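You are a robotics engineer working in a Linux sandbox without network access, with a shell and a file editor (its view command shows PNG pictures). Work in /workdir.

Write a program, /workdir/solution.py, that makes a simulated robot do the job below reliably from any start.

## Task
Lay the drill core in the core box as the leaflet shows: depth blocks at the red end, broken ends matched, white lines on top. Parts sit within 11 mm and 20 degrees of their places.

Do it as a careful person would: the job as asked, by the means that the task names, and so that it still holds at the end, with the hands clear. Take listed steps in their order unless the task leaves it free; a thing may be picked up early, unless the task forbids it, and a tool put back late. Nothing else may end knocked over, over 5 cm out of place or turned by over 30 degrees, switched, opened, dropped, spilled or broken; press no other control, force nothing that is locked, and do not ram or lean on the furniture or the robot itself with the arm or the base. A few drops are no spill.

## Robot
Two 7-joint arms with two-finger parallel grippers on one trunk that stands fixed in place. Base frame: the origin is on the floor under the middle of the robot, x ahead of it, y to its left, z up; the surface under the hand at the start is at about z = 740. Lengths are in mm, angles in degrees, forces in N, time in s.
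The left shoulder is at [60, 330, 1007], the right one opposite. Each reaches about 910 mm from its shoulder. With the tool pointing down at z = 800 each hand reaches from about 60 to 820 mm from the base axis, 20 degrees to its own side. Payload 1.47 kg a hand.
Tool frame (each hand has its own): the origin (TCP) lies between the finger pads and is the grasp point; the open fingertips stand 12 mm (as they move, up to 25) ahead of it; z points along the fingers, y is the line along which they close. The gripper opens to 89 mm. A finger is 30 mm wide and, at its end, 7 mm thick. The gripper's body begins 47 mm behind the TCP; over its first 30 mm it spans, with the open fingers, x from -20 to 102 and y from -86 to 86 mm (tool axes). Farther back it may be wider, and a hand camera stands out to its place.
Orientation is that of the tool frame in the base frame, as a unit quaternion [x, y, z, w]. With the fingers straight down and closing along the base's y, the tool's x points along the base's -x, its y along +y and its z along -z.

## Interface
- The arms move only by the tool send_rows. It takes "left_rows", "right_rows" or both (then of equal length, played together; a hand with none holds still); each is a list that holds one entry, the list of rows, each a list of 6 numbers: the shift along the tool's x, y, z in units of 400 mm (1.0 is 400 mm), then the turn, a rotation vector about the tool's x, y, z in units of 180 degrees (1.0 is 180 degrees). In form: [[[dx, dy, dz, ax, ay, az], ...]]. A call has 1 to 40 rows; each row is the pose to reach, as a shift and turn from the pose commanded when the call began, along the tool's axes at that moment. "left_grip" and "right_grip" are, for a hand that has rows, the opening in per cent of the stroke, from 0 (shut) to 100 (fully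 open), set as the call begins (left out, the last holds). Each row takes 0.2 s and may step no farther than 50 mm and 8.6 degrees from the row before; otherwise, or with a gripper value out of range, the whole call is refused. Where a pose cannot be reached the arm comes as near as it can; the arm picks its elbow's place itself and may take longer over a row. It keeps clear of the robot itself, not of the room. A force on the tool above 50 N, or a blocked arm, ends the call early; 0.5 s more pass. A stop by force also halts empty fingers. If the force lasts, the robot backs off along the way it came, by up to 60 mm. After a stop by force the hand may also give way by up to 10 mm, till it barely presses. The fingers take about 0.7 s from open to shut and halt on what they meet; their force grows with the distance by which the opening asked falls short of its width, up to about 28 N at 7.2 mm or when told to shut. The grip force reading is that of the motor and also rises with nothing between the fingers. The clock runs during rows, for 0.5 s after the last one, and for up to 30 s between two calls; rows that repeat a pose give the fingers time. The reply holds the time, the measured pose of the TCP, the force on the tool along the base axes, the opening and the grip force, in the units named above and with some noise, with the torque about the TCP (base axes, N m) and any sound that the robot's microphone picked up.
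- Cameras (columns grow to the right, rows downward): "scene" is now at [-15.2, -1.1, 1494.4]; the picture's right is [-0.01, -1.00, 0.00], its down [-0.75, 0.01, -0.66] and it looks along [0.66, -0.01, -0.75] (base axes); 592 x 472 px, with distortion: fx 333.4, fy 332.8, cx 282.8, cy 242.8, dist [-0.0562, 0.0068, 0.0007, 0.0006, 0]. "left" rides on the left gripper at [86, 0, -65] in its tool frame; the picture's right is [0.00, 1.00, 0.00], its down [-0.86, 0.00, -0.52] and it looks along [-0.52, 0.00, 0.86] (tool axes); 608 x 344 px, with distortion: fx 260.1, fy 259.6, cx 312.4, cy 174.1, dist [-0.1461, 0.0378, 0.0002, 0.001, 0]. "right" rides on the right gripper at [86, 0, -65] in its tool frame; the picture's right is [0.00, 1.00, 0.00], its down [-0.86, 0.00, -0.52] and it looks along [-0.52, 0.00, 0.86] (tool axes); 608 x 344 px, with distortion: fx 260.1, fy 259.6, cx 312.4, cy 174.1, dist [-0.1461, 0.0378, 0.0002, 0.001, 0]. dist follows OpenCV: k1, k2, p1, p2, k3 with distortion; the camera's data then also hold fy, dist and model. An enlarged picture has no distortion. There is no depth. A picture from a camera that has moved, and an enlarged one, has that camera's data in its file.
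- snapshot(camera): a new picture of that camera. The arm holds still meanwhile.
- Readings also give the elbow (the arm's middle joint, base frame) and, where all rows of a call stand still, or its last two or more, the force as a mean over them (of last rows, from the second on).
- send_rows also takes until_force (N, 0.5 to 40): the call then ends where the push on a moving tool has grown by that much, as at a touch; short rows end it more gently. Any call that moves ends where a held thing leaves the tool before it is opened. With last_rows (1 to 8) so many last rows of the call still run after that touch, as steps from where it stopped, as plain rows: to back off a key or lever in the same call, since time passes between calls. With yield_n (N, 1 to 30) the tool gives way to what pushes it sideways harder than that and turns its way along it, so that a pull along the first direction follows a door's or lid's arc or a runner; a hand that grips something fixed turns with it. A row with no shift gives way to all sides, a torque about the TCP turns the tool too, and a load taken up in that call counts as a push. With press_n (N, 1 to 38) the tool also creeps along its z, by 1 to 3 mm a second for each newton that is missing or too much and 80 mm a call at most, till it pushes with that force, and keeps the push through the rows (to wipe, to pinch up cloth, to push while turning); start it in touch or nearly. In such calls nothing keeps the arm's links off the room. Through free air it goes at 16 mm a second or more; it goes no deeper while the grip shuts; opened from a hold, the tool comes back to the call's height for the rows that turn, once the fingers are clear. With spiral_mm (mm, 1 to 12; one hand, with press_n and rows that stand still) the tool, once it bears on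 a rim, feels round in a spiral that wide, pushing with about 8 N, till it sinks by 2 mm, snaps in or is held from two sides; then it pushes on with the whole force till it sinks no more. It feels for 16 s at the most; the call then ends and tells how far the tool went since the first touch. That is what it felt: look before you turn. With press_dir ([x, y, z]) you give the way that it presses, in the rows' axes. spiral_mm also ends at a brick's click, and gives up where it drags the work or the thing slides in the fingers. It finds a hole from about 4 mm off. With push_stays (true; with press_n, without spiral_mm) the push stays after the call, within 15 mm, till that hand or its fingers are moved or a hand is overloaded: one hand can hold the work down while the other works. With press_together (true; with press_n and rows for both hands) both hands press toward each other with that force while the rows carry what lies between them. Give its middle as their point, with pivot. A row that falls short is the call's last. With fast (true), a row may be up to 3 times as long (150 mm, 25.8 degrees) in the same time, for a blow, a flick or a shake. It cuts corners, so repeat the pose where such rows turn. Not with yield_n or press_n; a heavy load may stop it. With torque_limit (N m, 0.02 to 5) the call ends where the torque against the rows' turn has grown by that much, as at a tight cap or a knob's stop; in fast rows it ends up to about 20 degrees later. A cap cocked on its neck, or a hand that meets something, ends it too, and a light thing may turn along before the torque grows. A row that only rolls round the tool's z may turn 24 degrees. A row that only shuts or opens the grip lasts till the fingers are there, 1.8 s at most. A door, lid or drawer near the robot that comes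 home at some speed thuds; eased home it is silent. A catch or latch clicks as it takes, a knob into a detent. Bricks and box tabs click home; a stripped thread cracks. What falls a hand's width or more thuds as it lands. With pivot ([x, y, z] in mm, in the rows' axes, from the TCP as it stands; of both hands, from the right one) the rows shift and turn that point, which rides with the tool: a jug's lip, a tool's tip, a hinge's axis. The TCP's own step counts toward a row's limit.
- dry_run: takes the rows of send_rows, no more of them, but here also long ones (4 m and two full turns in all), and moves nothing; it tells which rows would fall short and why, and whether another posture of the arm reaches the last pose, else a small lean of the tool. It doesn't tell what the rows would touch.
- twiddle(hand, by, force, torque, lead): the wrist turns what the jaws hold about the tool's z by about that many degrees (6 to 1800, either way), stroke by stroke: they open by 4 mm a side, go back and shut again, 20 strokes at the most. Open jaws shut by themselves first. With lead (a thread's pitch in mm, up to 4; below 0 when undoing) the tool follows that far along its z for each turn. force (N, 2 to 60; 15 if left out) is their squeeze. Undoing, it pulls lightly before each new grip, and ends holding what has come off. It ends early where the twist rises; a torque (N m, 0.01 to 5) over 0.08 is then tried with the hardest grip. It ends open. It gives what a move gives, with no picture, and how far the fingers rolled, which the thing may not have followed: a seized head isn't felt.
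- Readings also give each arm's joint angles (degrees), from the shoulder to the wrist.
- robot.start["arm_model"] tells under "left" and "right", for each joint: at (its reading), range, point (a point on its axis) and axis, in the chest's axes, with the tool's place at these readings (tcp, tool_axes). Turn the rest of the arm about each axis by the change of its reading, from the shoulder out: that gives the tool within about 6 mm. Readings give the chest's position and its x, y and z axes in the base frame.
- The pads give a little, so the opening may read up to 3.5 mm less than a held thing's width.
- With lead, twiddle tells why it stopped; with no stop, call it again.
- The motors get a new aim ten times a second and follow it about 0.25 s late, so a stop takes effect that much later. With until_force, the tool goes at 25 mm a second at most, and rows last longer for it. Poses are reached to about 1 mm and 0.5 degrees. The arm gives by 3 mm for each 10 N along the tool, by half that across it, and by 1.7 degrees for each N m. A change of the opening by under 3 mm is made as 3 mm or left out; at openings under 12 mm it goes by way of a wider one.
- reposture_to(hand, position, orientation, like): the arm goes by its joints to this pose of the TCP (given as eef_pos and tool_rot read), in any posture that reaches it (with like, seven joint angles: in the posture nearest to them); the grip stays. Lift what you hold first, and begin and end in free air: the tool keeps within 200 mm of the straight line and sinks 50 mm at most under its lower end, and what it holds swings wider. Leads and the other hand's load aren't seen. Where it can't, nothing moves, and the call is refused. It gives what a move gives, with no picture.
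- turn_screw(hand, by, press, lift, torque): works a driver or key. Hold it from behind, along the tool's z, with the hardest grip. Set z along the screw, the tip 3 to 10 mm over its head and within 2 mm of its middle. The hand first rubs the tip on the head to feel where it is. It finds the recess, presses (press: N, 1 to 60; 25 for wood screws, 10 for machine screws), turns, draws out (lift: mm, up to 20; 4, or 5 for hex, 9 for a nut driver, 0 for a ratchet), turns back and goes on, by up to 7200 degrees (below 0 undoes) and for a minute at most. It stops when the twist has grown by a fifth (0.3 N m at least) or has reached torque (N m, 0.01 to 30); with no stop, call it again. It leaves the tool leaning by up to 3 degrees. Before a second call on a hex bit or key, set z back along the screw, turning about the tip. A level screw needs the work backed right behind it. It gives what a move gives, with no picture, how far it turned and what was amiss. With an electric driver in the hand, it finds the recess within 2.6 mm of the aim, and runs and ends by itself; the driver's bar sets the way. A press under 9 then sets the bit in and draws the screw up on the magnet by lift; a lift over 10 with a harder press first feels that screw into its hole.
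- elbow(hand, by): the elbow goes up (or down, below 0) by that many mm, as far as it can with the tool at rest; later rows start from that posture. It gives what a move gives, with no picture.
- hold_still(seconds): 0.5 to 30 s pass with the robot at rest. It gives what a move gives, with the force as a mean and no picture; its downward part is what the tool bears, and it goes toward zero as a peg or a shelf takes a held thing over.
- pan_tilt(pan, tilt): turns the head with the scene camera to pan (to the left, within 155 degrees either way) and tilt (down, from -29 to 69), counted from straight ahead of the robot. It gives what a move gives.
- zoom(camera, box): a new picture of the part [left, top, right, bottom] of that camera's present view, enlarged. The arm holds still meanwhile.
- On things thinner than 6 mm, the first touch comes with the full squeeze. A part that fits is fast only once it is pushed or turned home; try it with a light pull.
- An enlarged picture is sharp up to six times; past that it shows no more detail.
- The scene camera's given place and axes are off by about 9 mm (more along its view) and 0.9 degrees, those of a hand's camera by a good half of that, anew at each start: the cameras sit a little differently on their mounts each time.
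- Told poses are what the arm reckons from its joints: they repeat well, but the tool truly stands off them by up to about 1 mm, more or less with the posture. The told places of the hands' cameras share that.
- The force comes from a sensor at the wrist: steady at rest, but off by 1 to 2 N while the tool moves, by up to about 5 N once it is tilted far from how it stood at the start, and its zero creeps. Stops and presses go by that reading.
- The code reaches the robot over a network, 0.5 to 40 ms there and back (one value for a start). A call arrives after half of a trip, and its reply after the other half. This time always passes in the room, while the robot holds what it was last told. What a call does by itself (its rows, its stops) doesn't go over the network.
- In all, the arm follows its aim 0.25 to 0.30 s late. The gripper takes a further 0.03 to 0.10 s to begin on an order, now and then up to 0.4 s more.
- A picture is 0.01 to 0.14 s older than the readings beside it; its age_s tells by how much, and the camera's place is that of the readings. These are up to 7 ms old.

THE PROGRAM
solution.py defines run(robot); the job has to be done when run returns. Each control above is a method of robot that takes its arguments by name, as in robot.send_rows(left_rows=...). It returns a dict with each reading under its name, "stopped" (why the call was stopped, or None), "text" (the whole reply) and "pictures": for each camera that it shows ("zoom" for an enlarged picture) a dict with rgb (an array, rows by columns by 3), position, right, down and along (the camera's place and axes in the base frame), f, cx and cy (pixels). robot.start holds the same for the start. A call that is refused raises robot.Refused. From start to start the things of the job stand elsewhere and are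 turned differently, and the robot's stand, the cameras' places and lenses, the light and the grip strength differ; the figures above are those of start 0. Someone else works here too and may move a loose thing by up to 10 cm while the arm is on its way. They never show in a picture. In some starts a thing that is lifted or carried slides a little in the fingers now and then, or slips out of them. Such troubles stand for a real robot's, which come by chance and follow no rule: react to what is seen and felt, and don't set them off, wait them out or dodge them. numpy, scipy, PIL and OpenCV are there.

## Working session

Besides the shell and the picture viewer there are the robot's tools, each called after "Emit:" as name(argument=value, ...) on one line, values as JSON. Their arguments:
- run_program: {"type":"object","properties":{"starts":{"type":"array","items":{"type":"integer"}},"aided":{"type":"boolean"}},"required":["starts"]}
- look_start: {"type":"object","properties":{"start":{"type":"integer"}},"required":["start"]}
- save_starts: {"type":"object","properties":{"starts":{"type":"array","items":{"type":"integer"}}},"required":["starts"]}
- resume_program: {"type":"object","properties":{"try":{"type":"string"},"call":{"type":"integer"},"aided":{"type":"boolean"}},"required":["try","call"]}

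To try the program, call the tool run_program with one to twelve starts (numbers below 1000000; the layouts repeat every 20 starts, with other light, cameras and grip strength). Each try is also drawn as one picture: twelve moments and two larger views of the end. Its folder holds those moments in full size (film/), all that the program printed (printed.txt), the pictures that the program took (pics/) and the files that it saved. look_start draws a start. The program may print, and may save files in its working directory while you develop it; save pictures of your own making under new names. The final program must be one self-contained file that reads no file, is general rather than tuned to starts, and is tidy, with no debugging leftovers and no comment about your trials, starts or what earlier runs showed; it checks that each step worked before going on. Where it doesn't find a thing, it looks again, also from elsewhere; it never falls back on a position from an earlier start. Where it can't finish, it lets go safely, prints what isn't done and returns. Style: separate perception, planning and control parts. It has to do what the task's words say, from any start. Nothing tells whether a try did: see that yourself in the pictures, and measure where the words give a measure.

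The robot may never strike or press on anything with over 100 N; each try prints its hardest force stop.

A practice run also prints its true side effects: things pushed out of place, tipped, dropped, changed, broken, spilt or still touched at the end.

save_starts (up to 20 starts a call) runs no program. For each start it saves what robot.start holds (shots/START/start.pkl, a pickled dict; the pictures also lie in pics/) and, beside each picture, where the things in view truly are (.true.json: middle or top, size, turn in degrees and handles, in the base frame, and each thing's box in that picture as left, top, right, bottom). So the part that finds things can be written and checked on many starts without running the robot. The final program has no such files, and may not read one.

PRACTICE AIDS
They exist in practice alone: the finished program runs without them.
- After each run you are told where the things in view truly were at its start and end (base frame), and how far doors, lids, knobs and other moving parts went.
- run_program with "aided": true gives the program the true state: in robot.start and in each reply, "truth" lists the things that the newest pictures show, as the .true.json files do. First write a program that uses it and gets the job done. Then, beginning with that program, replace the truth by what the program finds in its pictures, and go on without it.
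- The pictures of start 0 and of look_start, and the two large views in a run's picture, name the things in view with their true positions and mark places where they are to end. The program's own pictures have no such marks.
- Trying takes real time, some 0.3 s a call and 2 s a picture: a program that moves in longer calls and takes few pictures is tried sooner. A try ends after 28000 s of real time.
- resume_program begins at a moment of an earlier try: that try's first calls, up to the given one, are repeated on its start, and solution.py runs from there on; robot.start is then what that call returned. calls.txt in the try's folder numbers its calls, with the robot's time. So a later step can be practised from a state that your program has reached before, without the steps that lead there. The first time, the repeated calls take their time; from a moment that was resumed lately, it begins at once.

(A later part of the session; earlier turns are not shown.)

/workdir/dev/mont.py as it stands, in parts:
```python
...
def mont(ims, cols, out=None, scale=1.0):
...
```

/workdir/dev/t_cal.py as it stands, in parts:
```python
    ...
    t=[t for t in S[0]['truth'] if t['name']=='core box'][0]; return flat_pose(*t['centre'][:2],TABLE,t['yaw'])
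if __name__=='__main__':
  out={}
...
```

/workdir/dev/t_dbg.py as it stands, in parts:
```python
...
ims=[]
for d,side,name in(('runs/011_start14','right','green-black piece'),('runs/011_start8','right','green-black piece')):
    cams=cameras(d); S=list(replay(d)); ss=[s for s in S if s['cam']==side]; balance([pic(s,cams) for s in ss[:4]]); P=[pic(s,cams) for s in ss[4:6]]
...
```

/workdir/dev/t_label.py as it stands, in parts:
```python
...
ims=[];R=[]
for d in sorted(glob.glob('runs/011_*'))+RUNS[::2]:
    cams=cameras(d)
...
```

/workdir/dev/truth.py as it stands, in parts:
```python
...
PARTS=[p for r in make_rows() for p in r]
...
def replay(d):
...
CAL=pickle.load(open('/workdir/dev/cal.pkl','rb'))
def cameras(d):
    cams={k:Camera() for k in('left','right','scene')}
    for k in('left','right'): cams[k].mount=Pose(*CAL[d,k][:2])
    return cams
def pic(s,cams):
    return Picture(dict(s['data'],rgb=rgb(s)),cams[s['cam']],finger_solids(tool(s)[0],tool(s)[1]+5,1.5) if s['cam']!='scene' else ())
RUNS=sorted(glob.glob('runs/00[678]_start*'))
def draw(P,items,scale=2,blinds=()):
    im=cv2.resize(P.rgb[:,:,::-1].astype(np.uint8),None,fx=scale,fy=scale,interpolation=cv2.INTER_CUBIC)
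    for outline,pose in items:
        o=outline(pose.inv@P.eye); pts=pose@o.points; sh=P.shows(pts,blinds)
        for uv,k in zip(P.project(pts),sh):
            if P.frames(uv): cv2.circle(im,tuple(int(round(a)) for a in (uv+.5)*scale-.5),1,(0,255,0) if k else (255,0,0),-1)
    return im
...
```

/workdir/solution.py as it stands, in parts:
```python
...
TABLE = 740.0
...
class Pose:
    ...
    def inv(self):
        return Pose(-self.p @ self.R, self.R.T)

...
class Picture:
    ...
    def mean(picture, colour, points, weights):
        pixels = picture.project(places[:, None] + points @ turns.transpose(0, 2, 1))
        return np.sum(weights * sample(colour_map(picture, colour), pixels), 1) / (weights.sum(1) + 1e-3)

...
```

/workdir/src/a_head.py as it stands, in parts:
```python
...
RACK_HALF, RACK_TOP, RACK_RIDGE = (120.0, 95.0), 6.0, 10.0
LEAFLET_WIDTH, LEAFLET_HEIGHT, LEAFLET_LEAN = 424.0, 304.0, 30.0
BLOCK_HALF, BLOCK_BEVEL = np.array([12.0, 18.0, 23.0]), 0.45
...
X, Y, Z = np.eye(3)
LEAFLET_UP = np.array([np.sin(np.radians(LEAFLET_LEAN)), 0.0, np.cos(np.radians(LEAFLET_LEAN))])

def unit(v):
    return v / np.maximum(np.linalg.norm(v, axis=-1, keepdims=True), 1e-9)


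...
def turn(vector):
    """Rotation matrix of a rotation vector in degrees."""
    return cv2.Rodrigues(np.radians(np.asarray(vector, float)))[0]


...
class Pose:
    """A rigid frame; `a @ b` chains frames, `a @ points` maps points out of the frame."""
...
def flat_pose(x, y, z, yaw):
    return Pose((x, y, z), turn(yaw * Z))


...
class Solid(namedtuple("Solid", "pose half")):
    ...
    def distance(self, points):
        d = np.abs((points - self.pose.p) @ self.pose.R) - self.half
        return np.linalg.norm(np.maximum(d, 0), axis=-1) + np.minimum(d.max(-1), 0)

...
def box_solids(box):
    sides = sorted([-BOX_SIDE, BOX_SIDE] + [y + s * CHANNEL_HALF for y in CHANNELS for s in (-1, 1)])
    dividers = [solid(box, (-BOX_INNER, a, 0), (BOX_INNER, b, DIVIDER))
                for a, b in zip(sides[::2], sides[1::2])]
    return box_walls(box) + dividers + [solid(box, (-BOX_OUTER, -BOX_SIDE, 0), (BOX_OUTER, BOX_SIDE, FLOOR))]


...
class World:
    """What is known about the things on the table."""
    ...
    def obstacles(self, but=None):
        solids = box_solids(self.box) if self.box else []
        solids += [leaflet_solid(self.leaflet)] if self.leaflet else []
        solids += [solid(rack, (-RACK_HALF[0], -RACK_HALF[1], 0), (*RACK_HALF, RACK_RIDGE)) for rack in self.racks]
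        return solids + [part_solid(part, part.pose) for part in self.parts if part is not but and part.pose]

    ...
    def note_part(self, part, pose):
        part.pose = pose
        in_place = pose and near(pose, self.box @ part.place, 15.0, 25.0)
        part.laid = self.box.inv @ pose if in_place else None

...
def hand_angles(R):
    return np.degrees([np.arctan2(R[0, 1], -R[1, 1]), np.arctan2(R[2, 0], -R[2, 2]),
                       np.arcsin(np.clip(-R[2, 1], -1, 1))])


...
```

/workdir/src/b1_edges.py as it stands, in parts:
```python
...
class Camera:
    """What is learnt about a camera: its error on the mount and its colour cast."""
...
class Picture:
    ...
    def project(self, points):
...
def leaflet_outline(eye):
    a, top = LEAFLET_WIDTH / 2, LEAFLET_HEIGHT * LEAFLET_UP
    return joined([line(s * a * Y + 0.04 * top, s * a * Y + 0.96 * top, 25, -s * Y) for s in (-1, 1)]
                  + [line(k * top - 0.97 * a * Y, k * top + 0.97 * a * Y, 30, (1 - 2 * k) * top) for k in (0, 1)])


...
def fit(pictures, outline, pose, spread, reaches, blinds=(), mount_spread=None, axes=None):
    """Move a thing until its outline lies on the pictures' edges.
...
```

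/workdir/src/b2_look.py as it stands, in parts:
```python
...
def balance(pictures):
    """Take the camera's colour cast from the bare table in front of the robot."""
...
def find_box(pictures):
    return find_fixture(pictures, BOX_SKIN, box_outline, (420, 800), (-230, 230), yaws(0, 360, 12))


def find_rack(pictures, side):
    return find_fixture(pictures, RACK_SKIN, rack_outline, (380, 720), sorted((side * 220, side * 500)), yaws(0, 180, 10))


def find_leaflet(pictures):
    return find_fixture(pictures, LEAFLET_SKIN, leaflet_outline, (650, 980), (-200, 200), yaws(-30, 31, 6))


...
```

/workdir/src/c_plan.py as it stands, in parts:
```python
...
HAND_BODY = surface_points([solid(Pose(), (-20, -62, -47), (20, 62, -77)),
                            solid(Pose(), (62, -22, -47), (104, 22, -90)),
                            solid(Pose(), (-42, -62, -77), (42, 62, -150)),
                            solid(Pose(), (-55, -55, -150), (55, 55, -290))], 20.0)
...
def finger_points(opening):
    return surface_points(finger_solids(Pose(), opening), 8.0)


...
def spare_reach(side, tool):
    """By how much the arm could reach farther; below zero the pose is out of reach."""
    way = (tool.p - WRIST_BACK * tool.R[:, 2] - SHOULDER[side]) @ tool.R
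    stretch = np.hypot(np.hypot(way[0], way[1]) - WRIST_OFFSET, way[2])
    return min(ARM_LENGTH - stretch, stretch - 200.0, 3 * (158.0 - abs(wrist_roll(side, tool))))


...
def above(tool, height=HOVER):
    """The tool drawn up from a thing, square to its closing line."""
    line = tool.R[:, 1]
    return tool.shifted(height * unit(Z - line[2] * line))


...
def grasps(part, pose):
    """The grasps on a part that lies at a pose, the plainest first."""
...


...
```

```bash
    room = np.inf
    for points, heights, keep_off in ((finger_points(round(opening)), (sink, 25.0), 0.0), (HAND_BODY, (0, HOVER), 8.0)):
        for height in heights:
            room = min(room, clearance(above(tool, height) @ points, obstacles, keep_off + 3.0) - keep_off)
            if room < 0.5:
                return np.inf
    return max(0.0, 20.0 - spare) * 0.6 + (3.0 - room) * 2.0


def release_cost(side, grasp, target, final, obstacles):
    """In the box the fingertips may come to rest on the dividers just before the part lands."""
    tool = target @ grasp.pose
    if final and abs(tool.R[2, 1]) > 0.12:
        return np.inf
    return stance_cost(side, tool, grasp.width + ROOM_TO_RELEASE, obstacles, 2.5 if final else 0.0)


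def best_transfer(options, targets, final, obstacles, limit=np.inf):
    """The cheapest way to one of the targets; an option is (side, grasp, what taking it costs)."""
    best = None
    for side, grasp, take_cost in options:
        if grasp.cost > limit:
            break
        for target in targets:
            tool = target @ grasp.pose
            if abs(tool.R[2, 1]) > 0.56 or spare_reach(side, tool) < 0:
                continue
            if grasp.cost + take_cost() >= limit:
                break
            cost = grasp.cost + take_cost() + release_cost(side, grasp, target, final, obstacles)
            cost += 0.02 * abs(wrist_roll(side, tool))
            if cost < limit:
                best, limit = Transfer(cost, side, grasp, target, final), cost
    return best


def pick_options(part, pose, obstacles, failed=()):
    def take_cost(side, grasp):
        again = sum(t.side == side and near(t.grasp.pose, grasp.pose, 3.0, 5.0) for t in failed)
        return stance_cost(side, approach(pose, grasp), grasp.opening, obstacles) + 25.0 * again

    return [(side, grasp, functools.cache(functools.partial(take_cost, side, grasp)))
            for grasp in grasps(part, pose) for side in SIDES]


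def free_spots(obstacles):
    spots = grid((400, 365, 330), (0, -80, 80, -160, 160), TABLE + 5.0)
    return [spot for spot in spots if min(s.distance(spot) for s in obstacles) > 80][:2]


def plan_move(world, part, options):
    """Into its place if a grasp allows it, else to a free spot, as near upright as can be."""
    obstacles, goal = world.obstacles(but=part), world.box @ part.place
    direct = best_transfer(options, [goal], True, obstacles, 130.0)
    if direct:
        return direct
    for spot in free_spots(obstacles):
        for normal, height in sorted(part.faces, key=lambda face: -face[0][2]):
            tipped = Rotation.align_vectors([Z], [normal])[0].as_matrix() if normal[2] > -0.99 else turn(180 * X)
            rests = [Pose((*spot[:2], TABLE + height), R @ tipped) for R in yaws(0, 360, 45) @ world.box.R]
            while relay := best_transfer(options, rests, False, obstacles):
                onward = pick_options(part, relay.target, obstacles)
                if normal[2] < 0.99 or best_transfer(onward, [goal], True, obstacles, 50.0):
                    return relay
                rests.remove(relay.target)
    return None


def plan_pick(world, part, failed):
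    """The next transfer of a lying part, shunning the grasps that have `failed`."""
    return plan_move(world, part, pick_options(part, part.pose, world.obstacles(but=part), failed))


def plan_release(world, part, side, grasp):
    """Where to take a part that is already in the hand."""
    return plan_move(world, part, [(side, grasp._replace(cost=0.0), lambda: 0.0)])


def seat(world, part):
    """Where a part is let into its channel, and where it is then slid to against the one before."""
    row = next(row for row in world.rows if part in row)
    k, (x, y, _) = row.index(part), part.place.p
    low, high = -BOX_INNER + part.half[0], BOX_INNER - part.half[0]
    for other in row:
        if other is not part and other.laid:
            way = 1 if row.index(other) < k else -1
            end = other.laid @ (way * other.half[0] * X)
            touching = end[0] + other.slopes[way > 0] * (y - end[1]) + way * part.half[0]
            low, high = (max(low, touching), high) if way > 0 else (low, min(high, touching))
    middle = (low + high) / 2
    rest = min(middle, max(low + 0.7, x if part is row[-1] else x - 0.7 * (k + 1)))
    entry = min(middle, max(rest, low + 5.0))
    return [world.box @ part.place.shifted((at - x) * X) for at in (entry, rest)]


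def is_done(part):
    """Does it lie well within the task's bounds, and leave room for the parts after it?"""
    if not part.laid:
        return False
    along, across, up = part.laid.p - part.place.p
    return -8.0 < along < 4.0 and abs(across) < 6.0 and abs(up) < 5.0 and angle_between(part.laid.R, part.place.R) < 12.0


EOF
sed -i 's/^import itertools/import functools\nimport itertools/' src/a_head.py
cat > src/d_ctrl.py <<'EOF'
# ======================================================================================
# Control
# ======================================================================================
class Head:
    """The scene camera."""

    def __init__(self, robot):
        self.robot, self.camera, self.view = robot, Camera(), None

    def look(self, pan=0.0, tilt=52.0):
        self.robot.pan_tilt(pan=pan, tilt=tilt)
        self.view = Picture(self.robot.snapshot(camera="scene")["pictures"]["scene"], self.camera)
        return self.view

    def zoom(self, point, reach=190.0):
        """An enlarged picture of the table round a point, within the last view."""
        corners = self.view.project(grid((-reach, reach), (-reach, reach), (0, 50)) + (point[0], point[1], TABLE))
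        box = np.r_[np.maximum(corners.min(0), 0), np.minimum(corners.max(0), self.view.size)]
        reply = self.robot.zoom(camera="scene", box=box.round().astype(int).tolist())
        return Picture(reply["pictures"]["zoom"], self.camera)


class Arm:
    """One arm: its readings, its camera and its moves."""

    def __init__(self, robot, side):
        self.robot, self.side, self.camera = robot, side, Camera()
        self.read(robot.start)
        self.aim = self.pose

    def read(self, reply):
        self.pose = Pose(reply[self.side + "_eef_pos"], Rotation.from_quat(reply[self.side + "_tool_rot"]).as_matrix())
        self.opening = reply[self.side + "_gripper_width"]
        self.joints = reply[self.side + "_joint angles"]
        self.stopped = reply.get("stopped")

    def is_at(self, pose):
        return near(self.pose, pose, 3.0, 2.0)

    def holds(self, width):
        return abs(self.opening - width) < 6.0

    @property
    def is_twisted(self):
        """Has the upper arm drifted into a posture in which the told poses are less true?"""
        return abs(self.joints[2]) > 50.0

    def look(self):
        data = self.robot.snapshot(camera=self.side)["pictures"][self.side]
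        self.aim = self.pose
        return Picture(data, self.camera, finger_solids(self.pose, self.opening + 5.0, 1.5))

    def follow(self, path, opening=None, **options):
        """Go along poses; True if the last one was reached."""
        while path:
            count = 1
            while count < min(len(path), 40) and angle_between(self.aim.R, path[count].R) < 165.0:
                count += 1
            stretch, path = path[:count], path[count:]
            rows = [np.r_[step.p / 400.0, turn_vector(step.R) / 180.0].tolist()
                    for step in (self.aim.inv @ pose for pose in stretch)]
            orders = {self.side + "_rows": [rows]}
            if opening is not None:
                orders[self.side + "_grip"] = float(np.clip(100.0 * opening / STROKE, 0, 100))
            self.read(self.robot.send_rows(**orders, **options))
            if self.stopped or (not path and not self.is_at(stretch[-1])):
                self.aim = self.pose
                return False
            self.aim = stretch[-1] if self.is_at(stretch[-1]) else self.pose
        return True

    def move(self, goal, step=34.0):
        return self.follow(sweep(self.side, self.aim, goal, step) + [goal])

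    def feel(self, legs, force):
        """Go to each (pose, step) in turn, as far as the first touch."""
        path = []
        for pose, step in legs:
            path += sweep(self.side, path[-1] if path else self.aim, pose, step, 2.0)
        self.follow(path, until_force=force)

    def grip(self, opening):
        self.follow([self.aim], opening)

    def release(self, width):
        """Open by a hair, so that the part slides down between the fingers; then open and rise."""
        self.grip(width + 2.2)
        self.grip(width + ROOM_TO_RELEASE)
        self.move(above(self.aim), 20.0)

    def reposture(self, goal):
        """Go to a pose by the joints, into the elbow-up posture; False if that is refused."""
        try:
            self.read(self.robot.reposture_to(hand=self.side, position=goal.p.tolist(),
                                              orientation=Rotation.from_matrix(goal.R).as_quat().tolist(),
                                              like=joint_guess(self.side, goal)))
        except self.robot.Refused:
            return False
        self.aim = self.pose
        return True


EOF
cat > src/e_job.py <<'EOF'
# ======================================================================================
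# The job
# ======================================================================================
TABLE_TILES = ((610, 0), (480, 330), (480, -330), (780, 330), (780, -330), (380, 0))


class Stuck(Exception):
    """The job can't go on."""


class Job:
    def __init__(self, robot):
        self.world, self.head = World(), Head(robot)
        self.arms = {side: Arm(robot, side) for side in SIDES}
        self.held = None        # (arm, part, grasp) while a part is in a hand

    # ---- getting about ----------------------------------------------------------------
    def travel(self, arm, goal, opening=None):
        load = [part_solid(self.held[1], self.held[2].pose.inv)] if self.held and self.held[0] is arm else []
        path = plan_path(self.world, arm.side, arm.aim, goal, opening or arm.opening, load)
        return arm.follow(path + [goal], opening)

    def straighten(self, arm):
        if arm.is_twisted and not self.held and self.travel(arm, ready_pose(arm.side)):
            arm.reposture(ready_pose(arm.side))

    def park(self, arm):
        for _ in range(2):
            if not arm.is_at(park_pose(arm.side)):
                self.straighten(arm)
                if not self.travel(arm, park_pose(arm.side)):
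                    arm.move(arm.aim.shifted(40.0 * Z))

    def park_both(self):
        for arm in self.arms.values():
            self.park(arm)

    def use(self, side):
        """The arm of a side, with the other one out of its way."""
        for arm in self.arms.values():
            if arm.side != side:
                self.park(arm)
        self.straighten(self.arms[side])
        return self.arms[side]

    def pictures_from(self, arm, poses):
        pictures = []
        for pose in poses:
            self.travel(arm, pose, STROKE)
            pictures.append(arm.look())
        return pictures

    # ---- finding things ---------------------------------------------------------------
    def find_fixtures(self):
        """Find the box, the leaflet and the racks with the scene camera; its view is left on them."""
        world, box = self.world, None
        for pan, tilt in ((0, 52), (0, 42), (12, 48), (-12, 48)):
            view = self.head.look(pan, tilt)
            balance([view])
            box, world.leaflet = find_box([view]), find_leaflet([view]) or world.leaflet
            if box and world.leaflet:
                break
        if box is None:
            raise Stuck("the core box was not found")
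        world.racks = [rack for rack in (find_rack([view], s) for s in SIDES.values()) if rack]
        world.note_box(box)

    def calibrate(self, arm):
        for _ in range(2):
            box = calibrate_hand(self.pictures_from(arm, box_views(arm.side, self.world.box)), self.world.box)
            if box:
                return self.world.note_box(box)
            self.park(arm)
            self.find_fixtures()
        raise Stuck(f"the {arm.side} hand's camera did not make out the core box")

    def survey(self):
        world, views = self.world, {}
        for side, arm in self.arms.items():
            arm.reposture(ready_pose(side))
            self.park(arm)
        self.find_fixtures()
        for side in SIDES:
            arm = self.use(side)
            self.calibrate(arm)
            views[side] = self.pictures_from(arm, side_views(side))
        self.park_both()
        calibrate_scene(self.head.zoom(world.box.p), find_box([self.head.look()]) or world.box, world.box)
        world.leaflet = find_leaflet([self.head.view]) or world.leaflet
        world.racks = [rack for rack in (find_rack([self.head.view], s) for s in SIDES.values()) if rack]
        for least_support in (0.75, 0.55):
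            for part, side in itertools.product(sorted(world.parts, key=lambda part: part.is_block), SIDES):
                if part.pose is None:
                    found = find_part(views[side], world, part, (640, SIDES[side] * 380), 280, least_support)
                    world.note_part(part, found and found.pose)
        for part in world.parts:
            if part.pose is None:
                self.locate(part)

    def places_to_look(self, part, last_seen):
        """Where the part was last, then where the scene camera shows it, then all over the table."""
        if last_seen is not None:
            yield last_seen
        self.park_both()
        finds = (find_part([self.head.zoom(tile)], self.world, part, tile, 200) for tile in TABLE_TILES)
        for found in sorted(filter(None, finds), key=lambda found: -found.support)[:3]:
            yield found.pose.p
        yield from TABLE_TILES

    def locate(self, part, last_seen=None, side=None):
        """Search for a part with the hands' cameras, and look at its neighbours anew."""
        world = self.world
        for point in self.places_to_look(part, last_seen):
            own = "left" if point[1] > 0 else "right"
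            arm = self.use(side if side and abs(point[1]) < 150 else own)
            pictures = self.pictures_from(arm, close_views(world, arm.side, point))
            found = pictures and find_part(pictures, world, part, point, 160)
            if found:
                world.note_part(part, found.pose)
                for other in world.parts:
                    if other.pose and np.linalg.norm(other.pose.p - part.pose.p) < 130:
                        self.check(other, pictures)
                return
        world.note_part(part, None)

    def check(self, part, pictures):
        """Note the part's pose if the pictures show it about where it was."""
        pose = track_lying(pictures, self.world, part)
        if pose:
            self.world.note_part(part, pose)
        return pose is not None

    def check_box(self, arm, picture):
        """Note the box's pose from above it, or seek it anew if it has been moved."""
        load = [part_solid(self.held[1], arm.pose @ self.held[2].pose.inv)] if self.held else []
        box = track_box(picture, self.world, load)
        if box:
            self.world.note_box(box)
        else:
            self.park_both()
            self.find_fixtures()
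        return box is not None

    def inspect(self):
        """Look over the box with the hands clear, and closer at any part that seems out of place."""
        self.park_both()
        picture = self.head.zoom(self.world.box.p)
        if not track_box(picture, self.world):
            self.find_fixtures()
        for part in self.world.parts:
            if part.laid:
                pose = track_lying([picture], self.world, part)
                if pose is None or not near(pose, part.pose, 5.0, 12.0):
                    self.locate(part, part.pose.p)

    # ---- moving a part ----------------------------------------------------------------
    def pick(self, arm, part, grasp):
        """Look at a part from above, grasp it and lift it.  False if the grasp did not come off."""
        planned = part.pose
        if not self.travel(arm, above(approach(planned, grasp)), grasp.opening):
            return False
        if not self.check(part, [arm.look()]):
            self.locate(part, planned.p, arm.side)
            return True
        if not near(part.pose, planned, 6.0, 9.0):
            return True
        tool = approach(part.pose, grasp)
        arm.move(above(tool, 34.0))
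        arm.feel([(tool, 5.0)], 12.0 if abs(grasp.aside) > 10 else 5.0)
        if np.linalg.norm(arm.pose.p - tool.p) < 4.5:
            arm.grip(0.0)
            if arm.holds(grasp.width):
                self.held = arm, part, grasp._replace(pose=part.pose.inv @ arm.pose @ Pose(-grasp.aside * Y))
                self.world.note_part(part, None)
                arm.move(above(arm.aim), 20.0)
                return True
            arm.grip(grasp.opening)
        arm.move(above(tool), 20.0)
        return False

    def carry(self, plan):
        """Bring the held part to the plan's target and let it go there, or wherever it can go."""
        arm, part, grasp = self.held
        for attempt in range(4):
            if plan is None or not arm.holds(grasp.width):
                break
            self.travel(arm, above((seat(self.world, part)[0] if plan.final else plan.target) @ grasp.pose))
            if not arm.holds(grasp.width):
                break
            picture = arm.look()
            grasp = grasp._replace(pose=track_held(picture, part, arm.pose, grasp.pose) or grasp.pose)
            self.held = arm, part, grasp
            if plan.final and not self.check_box(arm, picture):
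                plan = plan_release(self.world, part, arm.side, grasp)
            elif not near(grasp.pose, plan.grasp.pose, 8.0, 6.0):
                plan = plan_release(self.world, part, arm.side, grasp)
            elif self.lower_into_box(picture) if plan.final else self.lower_onto(plan.target):
                return self.let_go()
        self.set_aside()

    def lower_into_box(self, picture):
        """Let the held part down into its channel by feel; if it doesn't get there, rise again."""
        arm, part, grasp = self.held
        load = part_solid(part, arm.pose @ grasp.pose.inv)
        picture.blinds.append(load)
        for other in self.world.parts:
            if other.laid and abs(other.place.p - part.place.p)[1] < 1 and near(other.pose, load.pose, 130.0, 180.0):
                self.check(other, [picture])
        entry, rest = (pose @ grasp.pose for pose in seat(self.world, part))
        arm.move(above(entry, 46.0))
        if arm.holds(grasp.width):
            arm.feel([(above(entry, 9.0), 5.0), (above(rest, 7.0), 2.5), (above(rest, -4.0), 1.5)], 3.0)
        if 5.0 < arm.pose.p[2] - rest.p[2] < 11.0 and arm.holds(grasp.width):
            back = arm.pose.shifted(self.world.box.R[:, 0])
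            arm.move(back)
            arm.feel([(back.at_height(rest.p[2] - 4.0), 1.5)], 5.0)
        if arm.pose.p[2] - rest.p[2] <= 5.5 and arm.holds(grasp.width):
            return True
        arm.move(arm.aim.at_height(entry.p[2] + HOVER), 20.0)
        return False

    def lower_onto(self, target):
        arm, _, grasp = self.held
        tool = target @ grasp.pose
        arm.move(above(tool, 40.0))
        if arm.holds(grasp.width):
            arm.feel([(above(tool, 6.0), 5.0), (above(tool, -10.0), 2.0)], 3.0)
        return arm.holds(grasp.width)

    def let_go(self):
        """Release the part where it stands, and see how it has come to lie."""
        (arm, part, grasp), self.held = self.held, None
        pose = arm.pose @ grasp.pose.inv
        self.world.note_part(part, pose)
        arm.release(grasp.width)
        if not self.check(part, [arm.look()]):
            self.locate(part, pose.p, arm.side)

    def set_aside(self):
        """Put the held part down on a free spot as it hangs; if it has slipped out, find it."""
        arm, part, grasp = self.held
        if arm.holds(grasp.width):
            pose = Pose(R=arm.pose.R) @ grasp.pose.inv
            spots = free_spots(self.world.obstacles()) or [arm.pose.p]
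            target = Pose((*spots[0][:2], TABLE + np.abs(pose.R[2]) @ part.half), pose.R)
            self.travel(arm, above(target @ grasp.pose))
            if arm.holds(grasp.width) and self.lower_onto(target):
                return self.let_go()
        self.held, fell_at = None, (arm.pose @ grasp.pose.inv).p
        arm.move(arm.aim.at_height(max(arm.aim.p[2], TABLE + 125.0)), 20.0)
        self.locate(part, fell_at, arm.side)

    def lay(self, part):
        """Bring a part into its place, in as many moves as it takes."""
        failed = []
        if part.pose is None:
            self.locate(part)
        for _ in range(14):
            plan = part.pose and not is_done(part) and plan_pick(self.world, part, failed)
            if not plan:
                return
            if not self.pick(self.use(plan.side), part, plan.grasp):
                failed.append(plan)
            elif self.held:
                self.carry(plan)

    def work(self):
        self.survey()
        for _ in range(3):
            for part in self.world.parts:
                self.lay(part)
            self.inspect()
            if all(is_done(part) for part in self.world.parts):
                break

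    def finish(self):
        if self.held:
            self.set_aside()
        self.park_both()


def run(robot):
    job = Job(robot)
    for step in (job.work, job.finish):
        try:
            step()
        except (Stuck, robot.Refused) as problem:
            print("Stopped:", problem)
    left_over = [part.name for part in job.world.parts if not is_done(part)]
    print("Not in place: " + ", ".join(left_over) if left_over else "The core is laid.")
EOF
sed -i "s/^SRC=.*/SRC=('a_head.py','b1_edges.py','b2_look.py','b3_track.py','c_plan.py')/" dev/truth.py
cat src/a_head.py src/b[123]*.py src/c_plan.py src/d_ctrl.py src/e_job.py > /tmp/s.py && python -m pyflakes /tmp/s.py; python /tmp/s.py; wc /tmp/s.py
```

```text
 1559  8645 71597 /tmp/s.py
python3.13: No module named pyflakes
```

```bash
cd /workdir && cat > dev/t_plan.py <<'EOF'
from truth import *
def make_world(d):
    S=list(replay(d)); cams={k:Camera() for k in('left','right','scene')}
    wide=pic(S[0],cams); balance([wide]); w=World(); w.box=S[0]['box']; app=find_box([wide])
    a, b = (unit(wide.told.inv @ pose.p) for pose in (app, w.box)); wide.camera.mount = Pose(R=turn(np.degrees(np.cross(a, b))))
    w.leaflet=find_leaflet([wide]); w.racks=[r for r in(find_rack([wide],k) for k in(1,-1)) if r]
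    for p,q in zip(w.parts,PARTS): p.pose=S[10]['poses'][q]
    return w
def steps(w,p,n=6):
    out=[]
    for k in range(n):
        t0=time.time(); t=plan_pick(w,p,[])
        if t is None: return out+['NONE']
        a=hand_angles((p.pose@t.grasp.pose).R).round().astype(int); b=hand_angles((t.target@t.grasp.pose).R).round().astype(int)
        out.append('%s%s%s>%s c%d %.0fs'%(t.side[0],'F' if t.final else 'R',a.tolist(),b.tolist(),t.cost,time.time()-t0))
        w.note_part(p,t.target)
        if t.final: break
    return out
if __name__=='__main__':
    for d in RUNS+sorted(glob.glob('runs/011_*')):
        w=make_world(d); t0=time.time(); odd=[]
        for p in w.parts:
            o=steps(w,p)
            if len(o)>1 or o[0]=='NONE' or int(o[0].split(' c')[1].split()[0])>36: odd.append((p.name.split()[0],*o))
        print(d[9:],len(w.racks),'%.0fs'%(time.time()-t0),*odd)
EOF
python dev/t_plan.py | sed "s/[' ]*,[' ]*/,/g"
```

```text
start0 2 1s ('cream-brown,lR[-94,0,0]>[-58,0,0] c0 0s,rF[122,0,0]>[77,0,0] c1 0s') ('blue,rF[105,10,0]>[77,10,0] c86 0s')
start1 2 1s ('brown-tan,rR[-102,0,0]>[46,0,0] c0 0s,lF[46,0,0]>[-89,0,0] c10 0s') ('blue,rR[3,10,0]>[46,10,0] c10 0s,lF[-44,0,0]>[-89,0,0] c13 0s')
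start3 2 0s
start5 2 0s
start7 2 1s ('brown-tan,rF[78,28,0]>[80,28,0] c66 0s') ('cream-brown,lF[-96,28,0]>[-100,28,0] c41 0s') ('blue,rR[105,0,0]>[35,0,0] c9 0s,lF[-145,0,0]>[-100,0,0] c13 0s') ('white,lF[-87,0,0]>[-100,0,0] c69 0s')
start10 2 1s ('yellow,lR[4,10,0]>[-41,10,0] c19 0s,lF[-131,0,0]>[-86,0,0] c13 0s')
start12 2 0s ('yellow,lF[-67,50,0]>[-85,50,0] c57 0s') ('brown-tan,rF[90,28,0]>[95,28,0] c37 0s') ('blue,rF[108,10,0]>[95,10,0] c43 0s')
start13 2 1s ('brown-tan,rF[65,28,0]>[87,28,0] c39 0s') ('cream-brown,rF[102,28,0]>[87,28,0] c113 0s')
start15 2 1s ('white,lR[0,10,0]>[-43,10,0] c10 0s,rF[47,0,0]>[92,0,0] c12 0s')
start16 2 0s ('cream-brown,rF[94,28,0]>[90,28,0] c37 0s') ('white,lF[-51,20,0]>[-90,20,0] c40 0s')
start17 2 1s ('yellow,lR[2,40,0]>[-44,40,0] c68 0s,lF[-134,0,0]>[-89,0,0] c13 0s') ('blue,rF[78,30,0]>[91,30,0] c46 0s') ('white,lF[-73,20,0]>[-89,20,0] c40 0s')
start18 2 1s ('brown-tan,rR[-82,0,0]>[43,0,0] c0 0s,lF[43,0,0]>[-92,0,0] c11 0s') ('cream-brown,lR[-97,0,0]>[-47,0,0] c0 0s,rF[133,0,0]>[88,0,0] c8 0s') ('blue,rR[25,0,0]>[43,0,0] c0 0s,lF[-47,0,0]>[-92,0,0] c13 0s')
start19 2 1s ('blue,rR[26,10,0]>[45,10,0] c17 0s,lF[-45,0,0]>[-90,0,0] c13 0s')
start2 2 1s ('yellow,lF[-78,50,0]>[-88,50,0] c68 0s') ('blue,rR[-2,30,0]>[47,30,0] c60 0s,lF[-43,0,0]>[-88,0,0] c13 0s')
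start6 2 1s ('brown-tan,rR[-110,0,0]>[49,0,0] c0 0s,lF[49,0,0]>[-86,0,0] c1 0s') ('cream-brown,lR[-80,0,0]>[-41,0,0] c0 0s,rF[139,0,0]>[94,0,0] c4 0s') ('white,lF[-69,30,0]>[-86,30,0] c48 0s')
start11 2 1s ('yellow,lF[-75,40,0]>[-90,40,0] c109 0s') ('cream-brown,lF[-67,28,0]>[-90,28,0] c41 0s') ('blue,NONE')
start14 2 2s ('yellow,NONE') ('brown-tan,rF[78,28,0]>[92,28,0] c69 0s') ('cream-brown,lR[-95,0,0]>[-43,0,0] c0 0s,rF[137,0,0]>[92,0,0] c1 0s') ('blue,rR[72,60,0]>[47,60,0] c174 0s,lF[-133,0,0]>[-88,0,0] c13 0s') ('white,lR[19,20,0]>[-43,20,0] c31 0s,lF[-133,0,0]>[-88,0,0] c13 0s')
start4 2 1s ('blue,rR[14,30,0]>[46,30,0] c30 0s,lF[-44,0,0]>[-89,0,0] c13 0s') ('white,lR[-22,20,0]>[-44,20,0] c23 0s,rF[46,0,0]>[91,0,0] c12 0s')
start8 2 1s ('yellow,lR[-25,40,0]>[-46,40,0] c40 0s,lF[-136,0,0]>[-91,0,0] c13 0s') ('white,lR[-54,60,0]>[-46,60,0] c128 0s,rF[134,0,0]>[89,0,0] c12 0s')
start9 2 1s ('yellow,lF[-71,50,0]>[-100,50,0] c111 0s') ('cream-brown,lR[-70,0,0]>[-55,0,0] c0 0s,rF[125,0,0]>[80,0,0] c1 0s') ('blue,rF[117,20,0]>[80,20,0] c44 0s')
```

```bash
cd /workdir && cat > dev/t_far.py <<'EOF'
from t_plan import *
ims=[]
for d,k in(('runs/011_start11',5),('runs/011_start14',0),('runs/011_start14',5)):
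    S=list(replay(d)); cams=cameras(d); cams['scene'].mount=Pose(*CAL[d,'scene'][:2]); wide=pic(S[0],cams); balance([wide])
    w=make_world(d); l0=w.leaflet; w.leaflet=find_leaflet([wide]); p=w.parts[k]
    side='left' if k==0 else 'right'
    print(d,l0.p,l0.yaw,w.leaflet.p,w.leaflet.yaw,'block in leaflet frame',(w.leaflet.inv@p.pose).p,(w.leaflet.inv@p.pose).yaw)
    P=pic([s for s in S if s['cam']==side][4],cams); im=draw(P,[(leaflet_outline,w.leaflet)],2); ims.append(im[:400,:608] if k==0 else im[:400,608:])
    obs=w.obstacles(but=p); best=[]
    for tw in(0,15,-15,30,-30):
        for g in grasps(p,p.pose):
            if g.aside: continue
            T=Pose(p.pose.p,turn(tw*Z)@p.pose.R)@g.pose
            sp=min(spare_reach(side,T),spare_reach(side,above(T)))
            if sp<-15: continue
            f=min(min(s.distance(above(T,h)@finger_points(round(g.opening))).min() for s in obs) for h in(0,25)); b=min(min(s.distance(above(T,h)@HAND_BODY).min() for s in obs) for h in(0,68))
            best.append((round(min(f,b-8,sp),1),tw,hand_angles(T.R).round().tolist(),g.width,g.opening,round(f),round(b),round(sp)))
    for tw in(0,15,-15,30,-30): print('  ',max([b for b in best if b[1]==tw],default=None))
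mont(ims,3,'v/a.png',.8)
EOF
python dev/t_far.py | sed 's/np.float64//g'
```

```text
runs/011_start11 [749.97 -12.15 740.  ] 3.268674681283428 [751.72 -11.31 740.  ] 3.7446982681881162 block in leaflet frame [ 105.5 -245.1   23. ] -93.74469826818812
   ((-28.5), 0, [0.0, 50.0, -0.0], (24.0), (34.0), -29, -20, 57)
   ((-19.3), 15, [15.0, 60.0, -0.0], (24.0), (34.0), -19, -2, 63)
   ((-38.6), -15, [-15.0, 60.0, -0.0], (24.0), (34.0), -39, -30, 59)
   ((-7.5), 30, [30.0, 60.0, -0.0], (24.0), (34.0), -8, 9, 56)
   ((-7.9), -30, [60.0, 60.0, -0.0], (36.0), (58.0), 2, 23, -8)
runs/011_start14 [750.18  23.43 740.  ] 2.82860991988138 [758.49  25.71 740.  ] -0.5914186484787902 block in leaflet frame [ 70.01 243.02  23.  ] -75.40858135152122
   ((-17.1), 0, [14.0, 60.0, -0.0], (24.0), (34.0), -17, 6, 102)
   ((2.8), 15, [119.0, -30.0, -0.0], (36.0), (58.0), 3, 34, 3)
   ((-9.9), -15, [-1.0, 60.0, -0.0], (24.0), (34.0), -10, 19, 104)
   ((1.1), 30, [134.0, -30.0, -0.0], (36.0), (46.0), 1, 31, 31)
   ((-4.8), -30, [-16.0, 60.0, -0.0], (24.0), (34.0), -5, 24, 104)
runs/011_start14 [750.18  23.43 740.  ] 2.82860991988138 [758.49  25.71 740.  ] -0.5914186484787902 block in leaflet frame [  87.15 -254.83   23.  ] -107.4085813515212
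   ((-26.2), 0, [-18.0, 50.0, -0.0], (24.0), (34.0), -26, -14, 75)
   ((-16.3), 15, [-3.0, 60.0, -0.0], (24.0), (46.0), -16, 0, 89)
   ((14.2), -15, [57.0, 60.0, -0.0], (36.0), (46.0), 14, 39, 33)
   ((-3.9), 30, [12.0, 60.0, -0.0], (24.0), (46.0), -4, 13, 89)
   ((10.9), -30, [-138.0, -30.0, -0.0], (36.0), (46.0), 11, 25, 25)
```

View /workdir/v/a.png

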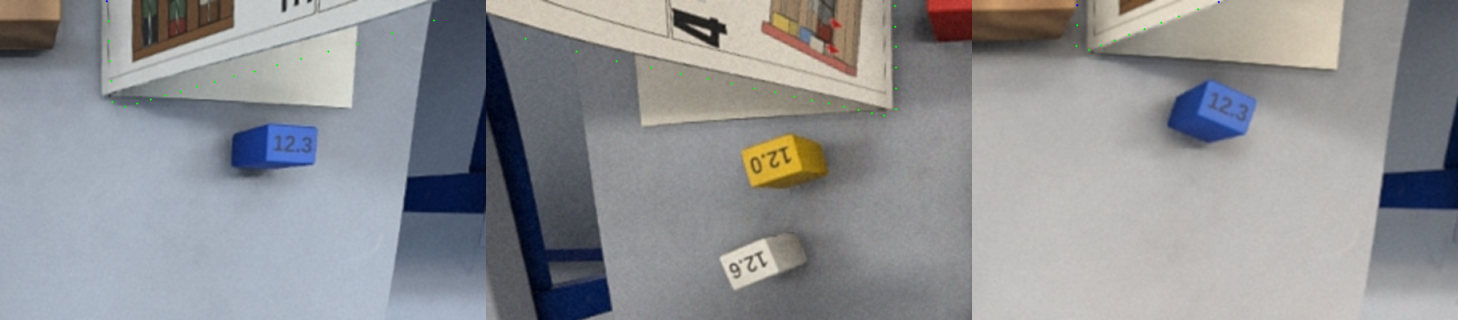

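```bash
cd /workdir && cat > dev/t_leaf.py <<'EOF'
from t_plan import *
import truth
G=leaflet_outline.__globals__
D=[]
for d in sorted(glob.glob('runs/011_*')):
    S=list(replay(d)); cams=cameras(d); cams['scene'].mount=Pose(*CAL[d,'scene'][:2]); wide=pic(S[0],cams); balance([wide])
    D.append((d,[wide]+[pic(s,cams) for s in S[6:]],find_leaflet([wide]),box_solids(S[0]['box'])))
def tot(W,H,L,show=False):
    G['LEAFLET_WIDTH']=W; G['LEAFLET_HEIGHT']=H; G['LEAFLET_UP']=np.array([np.sin(np.radians(L)),0,np.cos(np.radians(L))]); s=[]
    for d,P,l,bl in D:
        f=fit(P,leaflet_outline,l,(10,10,.5,.1,.1,3),(24,16,10,6,3,2),bl); s.append(f.support)
        if show: print(d,l.p,round(l.yaw,1),f.pose.p,round(f.pose.yaw,1),f.support,f.count)
    return np.mean(s)
for W in(416,420,424): print(W,[[round(tot(W,H,L),2) for H in(297,304)] for L in(26,28,30,32)])
tot(420,297,30,True)
EOF
python dev/t_leaf.py | sed 's/np.float64//g'
```

```text
416 [[(0.6), (0.61)], [(0.59), (0.6)], [(0.58), (0.59)], [(0.57), (0.57)]]
420 [[(0.64), (0.62)], [(0.6), (0.61)], [(0.62), (0.63)], [(0.61), (0.62)]]
424 [[(0.58), (0.59)], [(0.57), (0.58)], [(0.57), (0.57)], [(0.55), (0.55)]]
runs/011_start11 [751.72 -11.31 740.  ] 3.7 [758.4   -1.69 740.27] 0.4 0.5983124399647107 369
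runs/011_start14 [758.49  25.71 740.  ] -0.6 [765.41  20.81 740.33] 0.1 0.6368840356661679 319
runs/011_start4 [777.09  23.83 740.  ] 0.5 [777.76  20.93 740.13] 0.2 0.6345100762161888 301
runs/011_start8 [743.26  15.05 740.  ] 4.7 [745.05  12.35 740.13] 4.4 0.6740400588403634 327
runs/011_start9 [795.88 -38.23 740.  ] 1.0 [795.84 -43.54 740.14] 0.7 0.5742225340738673 334
```

```bash
cd /workdir && cat > dev/t_leaf2.py <<'EOF'
from t_plan import *
G=leaflet_outline.__globals__
def setp(W,H,L): G['LEAFLET_WIDTH']=W; G['LEAFLET_HEIGHT']=H; G['LEAFLET_UP']=np.array([np.sin(np.radians(L)),0,np.cos(np.radians(L))])
ims=[]
for d in ['runs/011_start11','runs/011_start14','runs/011_start9']:
    S=list(replay(d)); cams=cameras(d); cams['scene'].mount=Pose(*CAL[d,'scene'][:2]); wide=pic(S[0],cams); balance([wide])
    l=find_leaflet([wide]); bl=box_solids(S[0]['box'])
    P=[pic(S[k],cams) for k in(0,3,5,10,11,16,17)]
    r={}
    for L in range(20,35,2):
        setp(420,297,L); r[L]=fit(P,leaflet_outline,l,(10,10,.5,.1,.1,3),(24,16,10,6,3,2),bl)
    print(d,{L:round(f.support,2) for L,f in r.items()})
    L=max(r,key=lambda L:r[L].support); setp(420,297,L)
    if not ims: ims=[draw(P[0],[(leaflet_outline,r[L].pose)],3,bl)[250:700,550:1250],draw(P[2],[(leaflet_outline,r[L].pose)],1,bl)[:450],draw(P[3],[(leaflet_outline,r[L].pose)],2,bl)[:300,:700],draw(P[5],[(leaflet_outline,r[L].pose)],2,bl)[:300,516:]]
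mont(ims,2,'v/a.png')
EOF
python dev/t_leaf2.py | sed 's/np.float64//g'
```

```text
runs/011_start11 {20: (0.48), 22: (0.53), 24: (0.58), 26: (0.57), 28: (0.61), 30: (0.65), 32: (0.56), 34: (0.58)}
runs/011_start14 {20: (0.49), 22: (0.53), 24: (0.6), 26: (0.59), 28: (0.65), 30: (0.54), 32: (0.57), 34: (0.52)}
runs/011_start9 {20: (0.54), 22: (0.59), 24: (0.64), 26: (0.64), 28: (0.65), 30: (0.55), 32: (0.54), 34: (0.51)}
```

View /workdir/v/a.png

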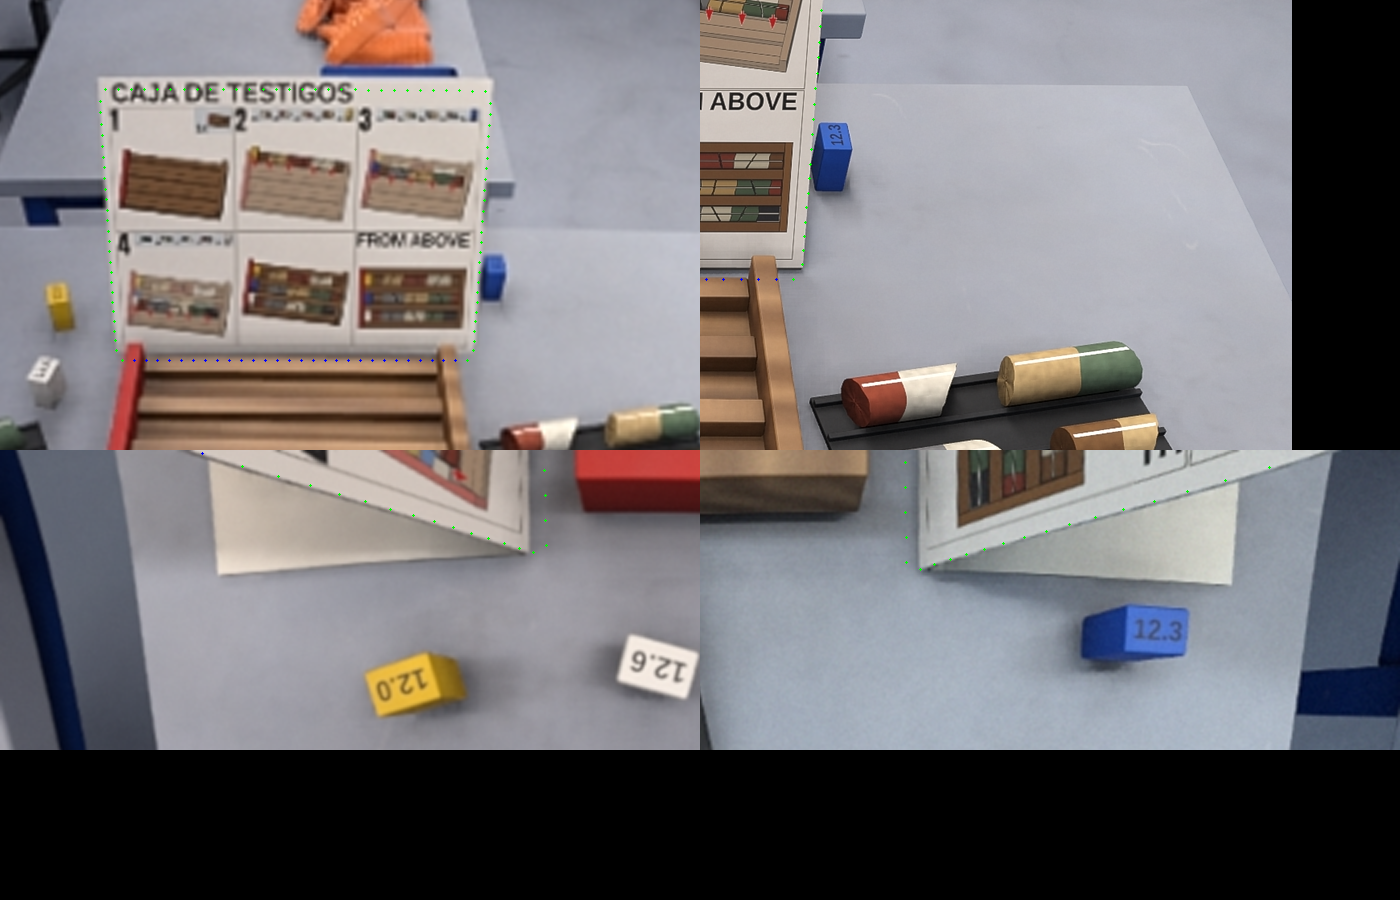

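```bash
cd /workdir && cat > dev/t_leaf3.py <<'EOF'
from t_plan import *
from scipy.optimize import least_squares
d='runs/011_start11'
S=list(replay(d)); cams=cameras(d); cams['scene'].mount=Pose(*CAL[d,'scene'][:2]); P=[pic(S[k],cams) for k in(0,5,10,16)]
f3=lambda u,v:((u+550+.5)/3-.5,(v+250+.5)/3-.5); fl=lambda u,v:((u+.5)/2-.5,(v-450+.5)/2-.5); fr=lambda u,v:((u-700+516+.5)/2-.5,(v-450+.5)/2-.5)
def res(x):
    W,H,L,B=x[:4]; F=flat_pose(x[4],x[5],TABLE+x[7],x[6]); up=np.array([np.sin(np.radians(L)),0,np.cos(np.radians(L))])
    pts=[(0,H*up+W/2*Y,f3(98,78)),(0,H*up-W/2*Y,f3(493,79)),(0,W/2*Y,f3(116,351)),(1,-W/2*Y,(103,268)),(2,W/2*Y,fl(529,552)),(3,-W/2*Y,fr(919,570)),(2,B*X+W/2*Y,fl(219,574)),(3,B*X-W/2*Y,fr(1231,584))]
    r=[P[k].project(F@p)-uv for k,p,uv in pts]
    for k,s,uv in((2,1,fl(205,451)),(3,-1,fr(1332,451)),(1,-1,(123,0))):
        q=P[k].project(F@(np.linspace(20,290,800)[:,None]*up+s*W/2*Y))-uv; r.append([np.linalg.norm(q,axis=1).min()])
    return np.r_[np.concatenate(r),x[7]/3]
o=least_squares(res,[420,297,26,170,760,0,0,0],diff_step=1e-3,x_scale=[1,1,.3,1,1,1,.3,1]); print(o.x,o.fun)
EOF
python dev/t_leaf3.py
```

```text
[418.91 300.13  29.4  190.65 754.64  -5.88   0.57   5.8 ] [ 0.78 -0.18 -0.05  0.2   0.61  0.17 -1.29 -0.22  0.68 -0.2   0.09  0.78  0.1   0.02  0.02  1.41  0.22  0.38  0.16  1.93]
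```

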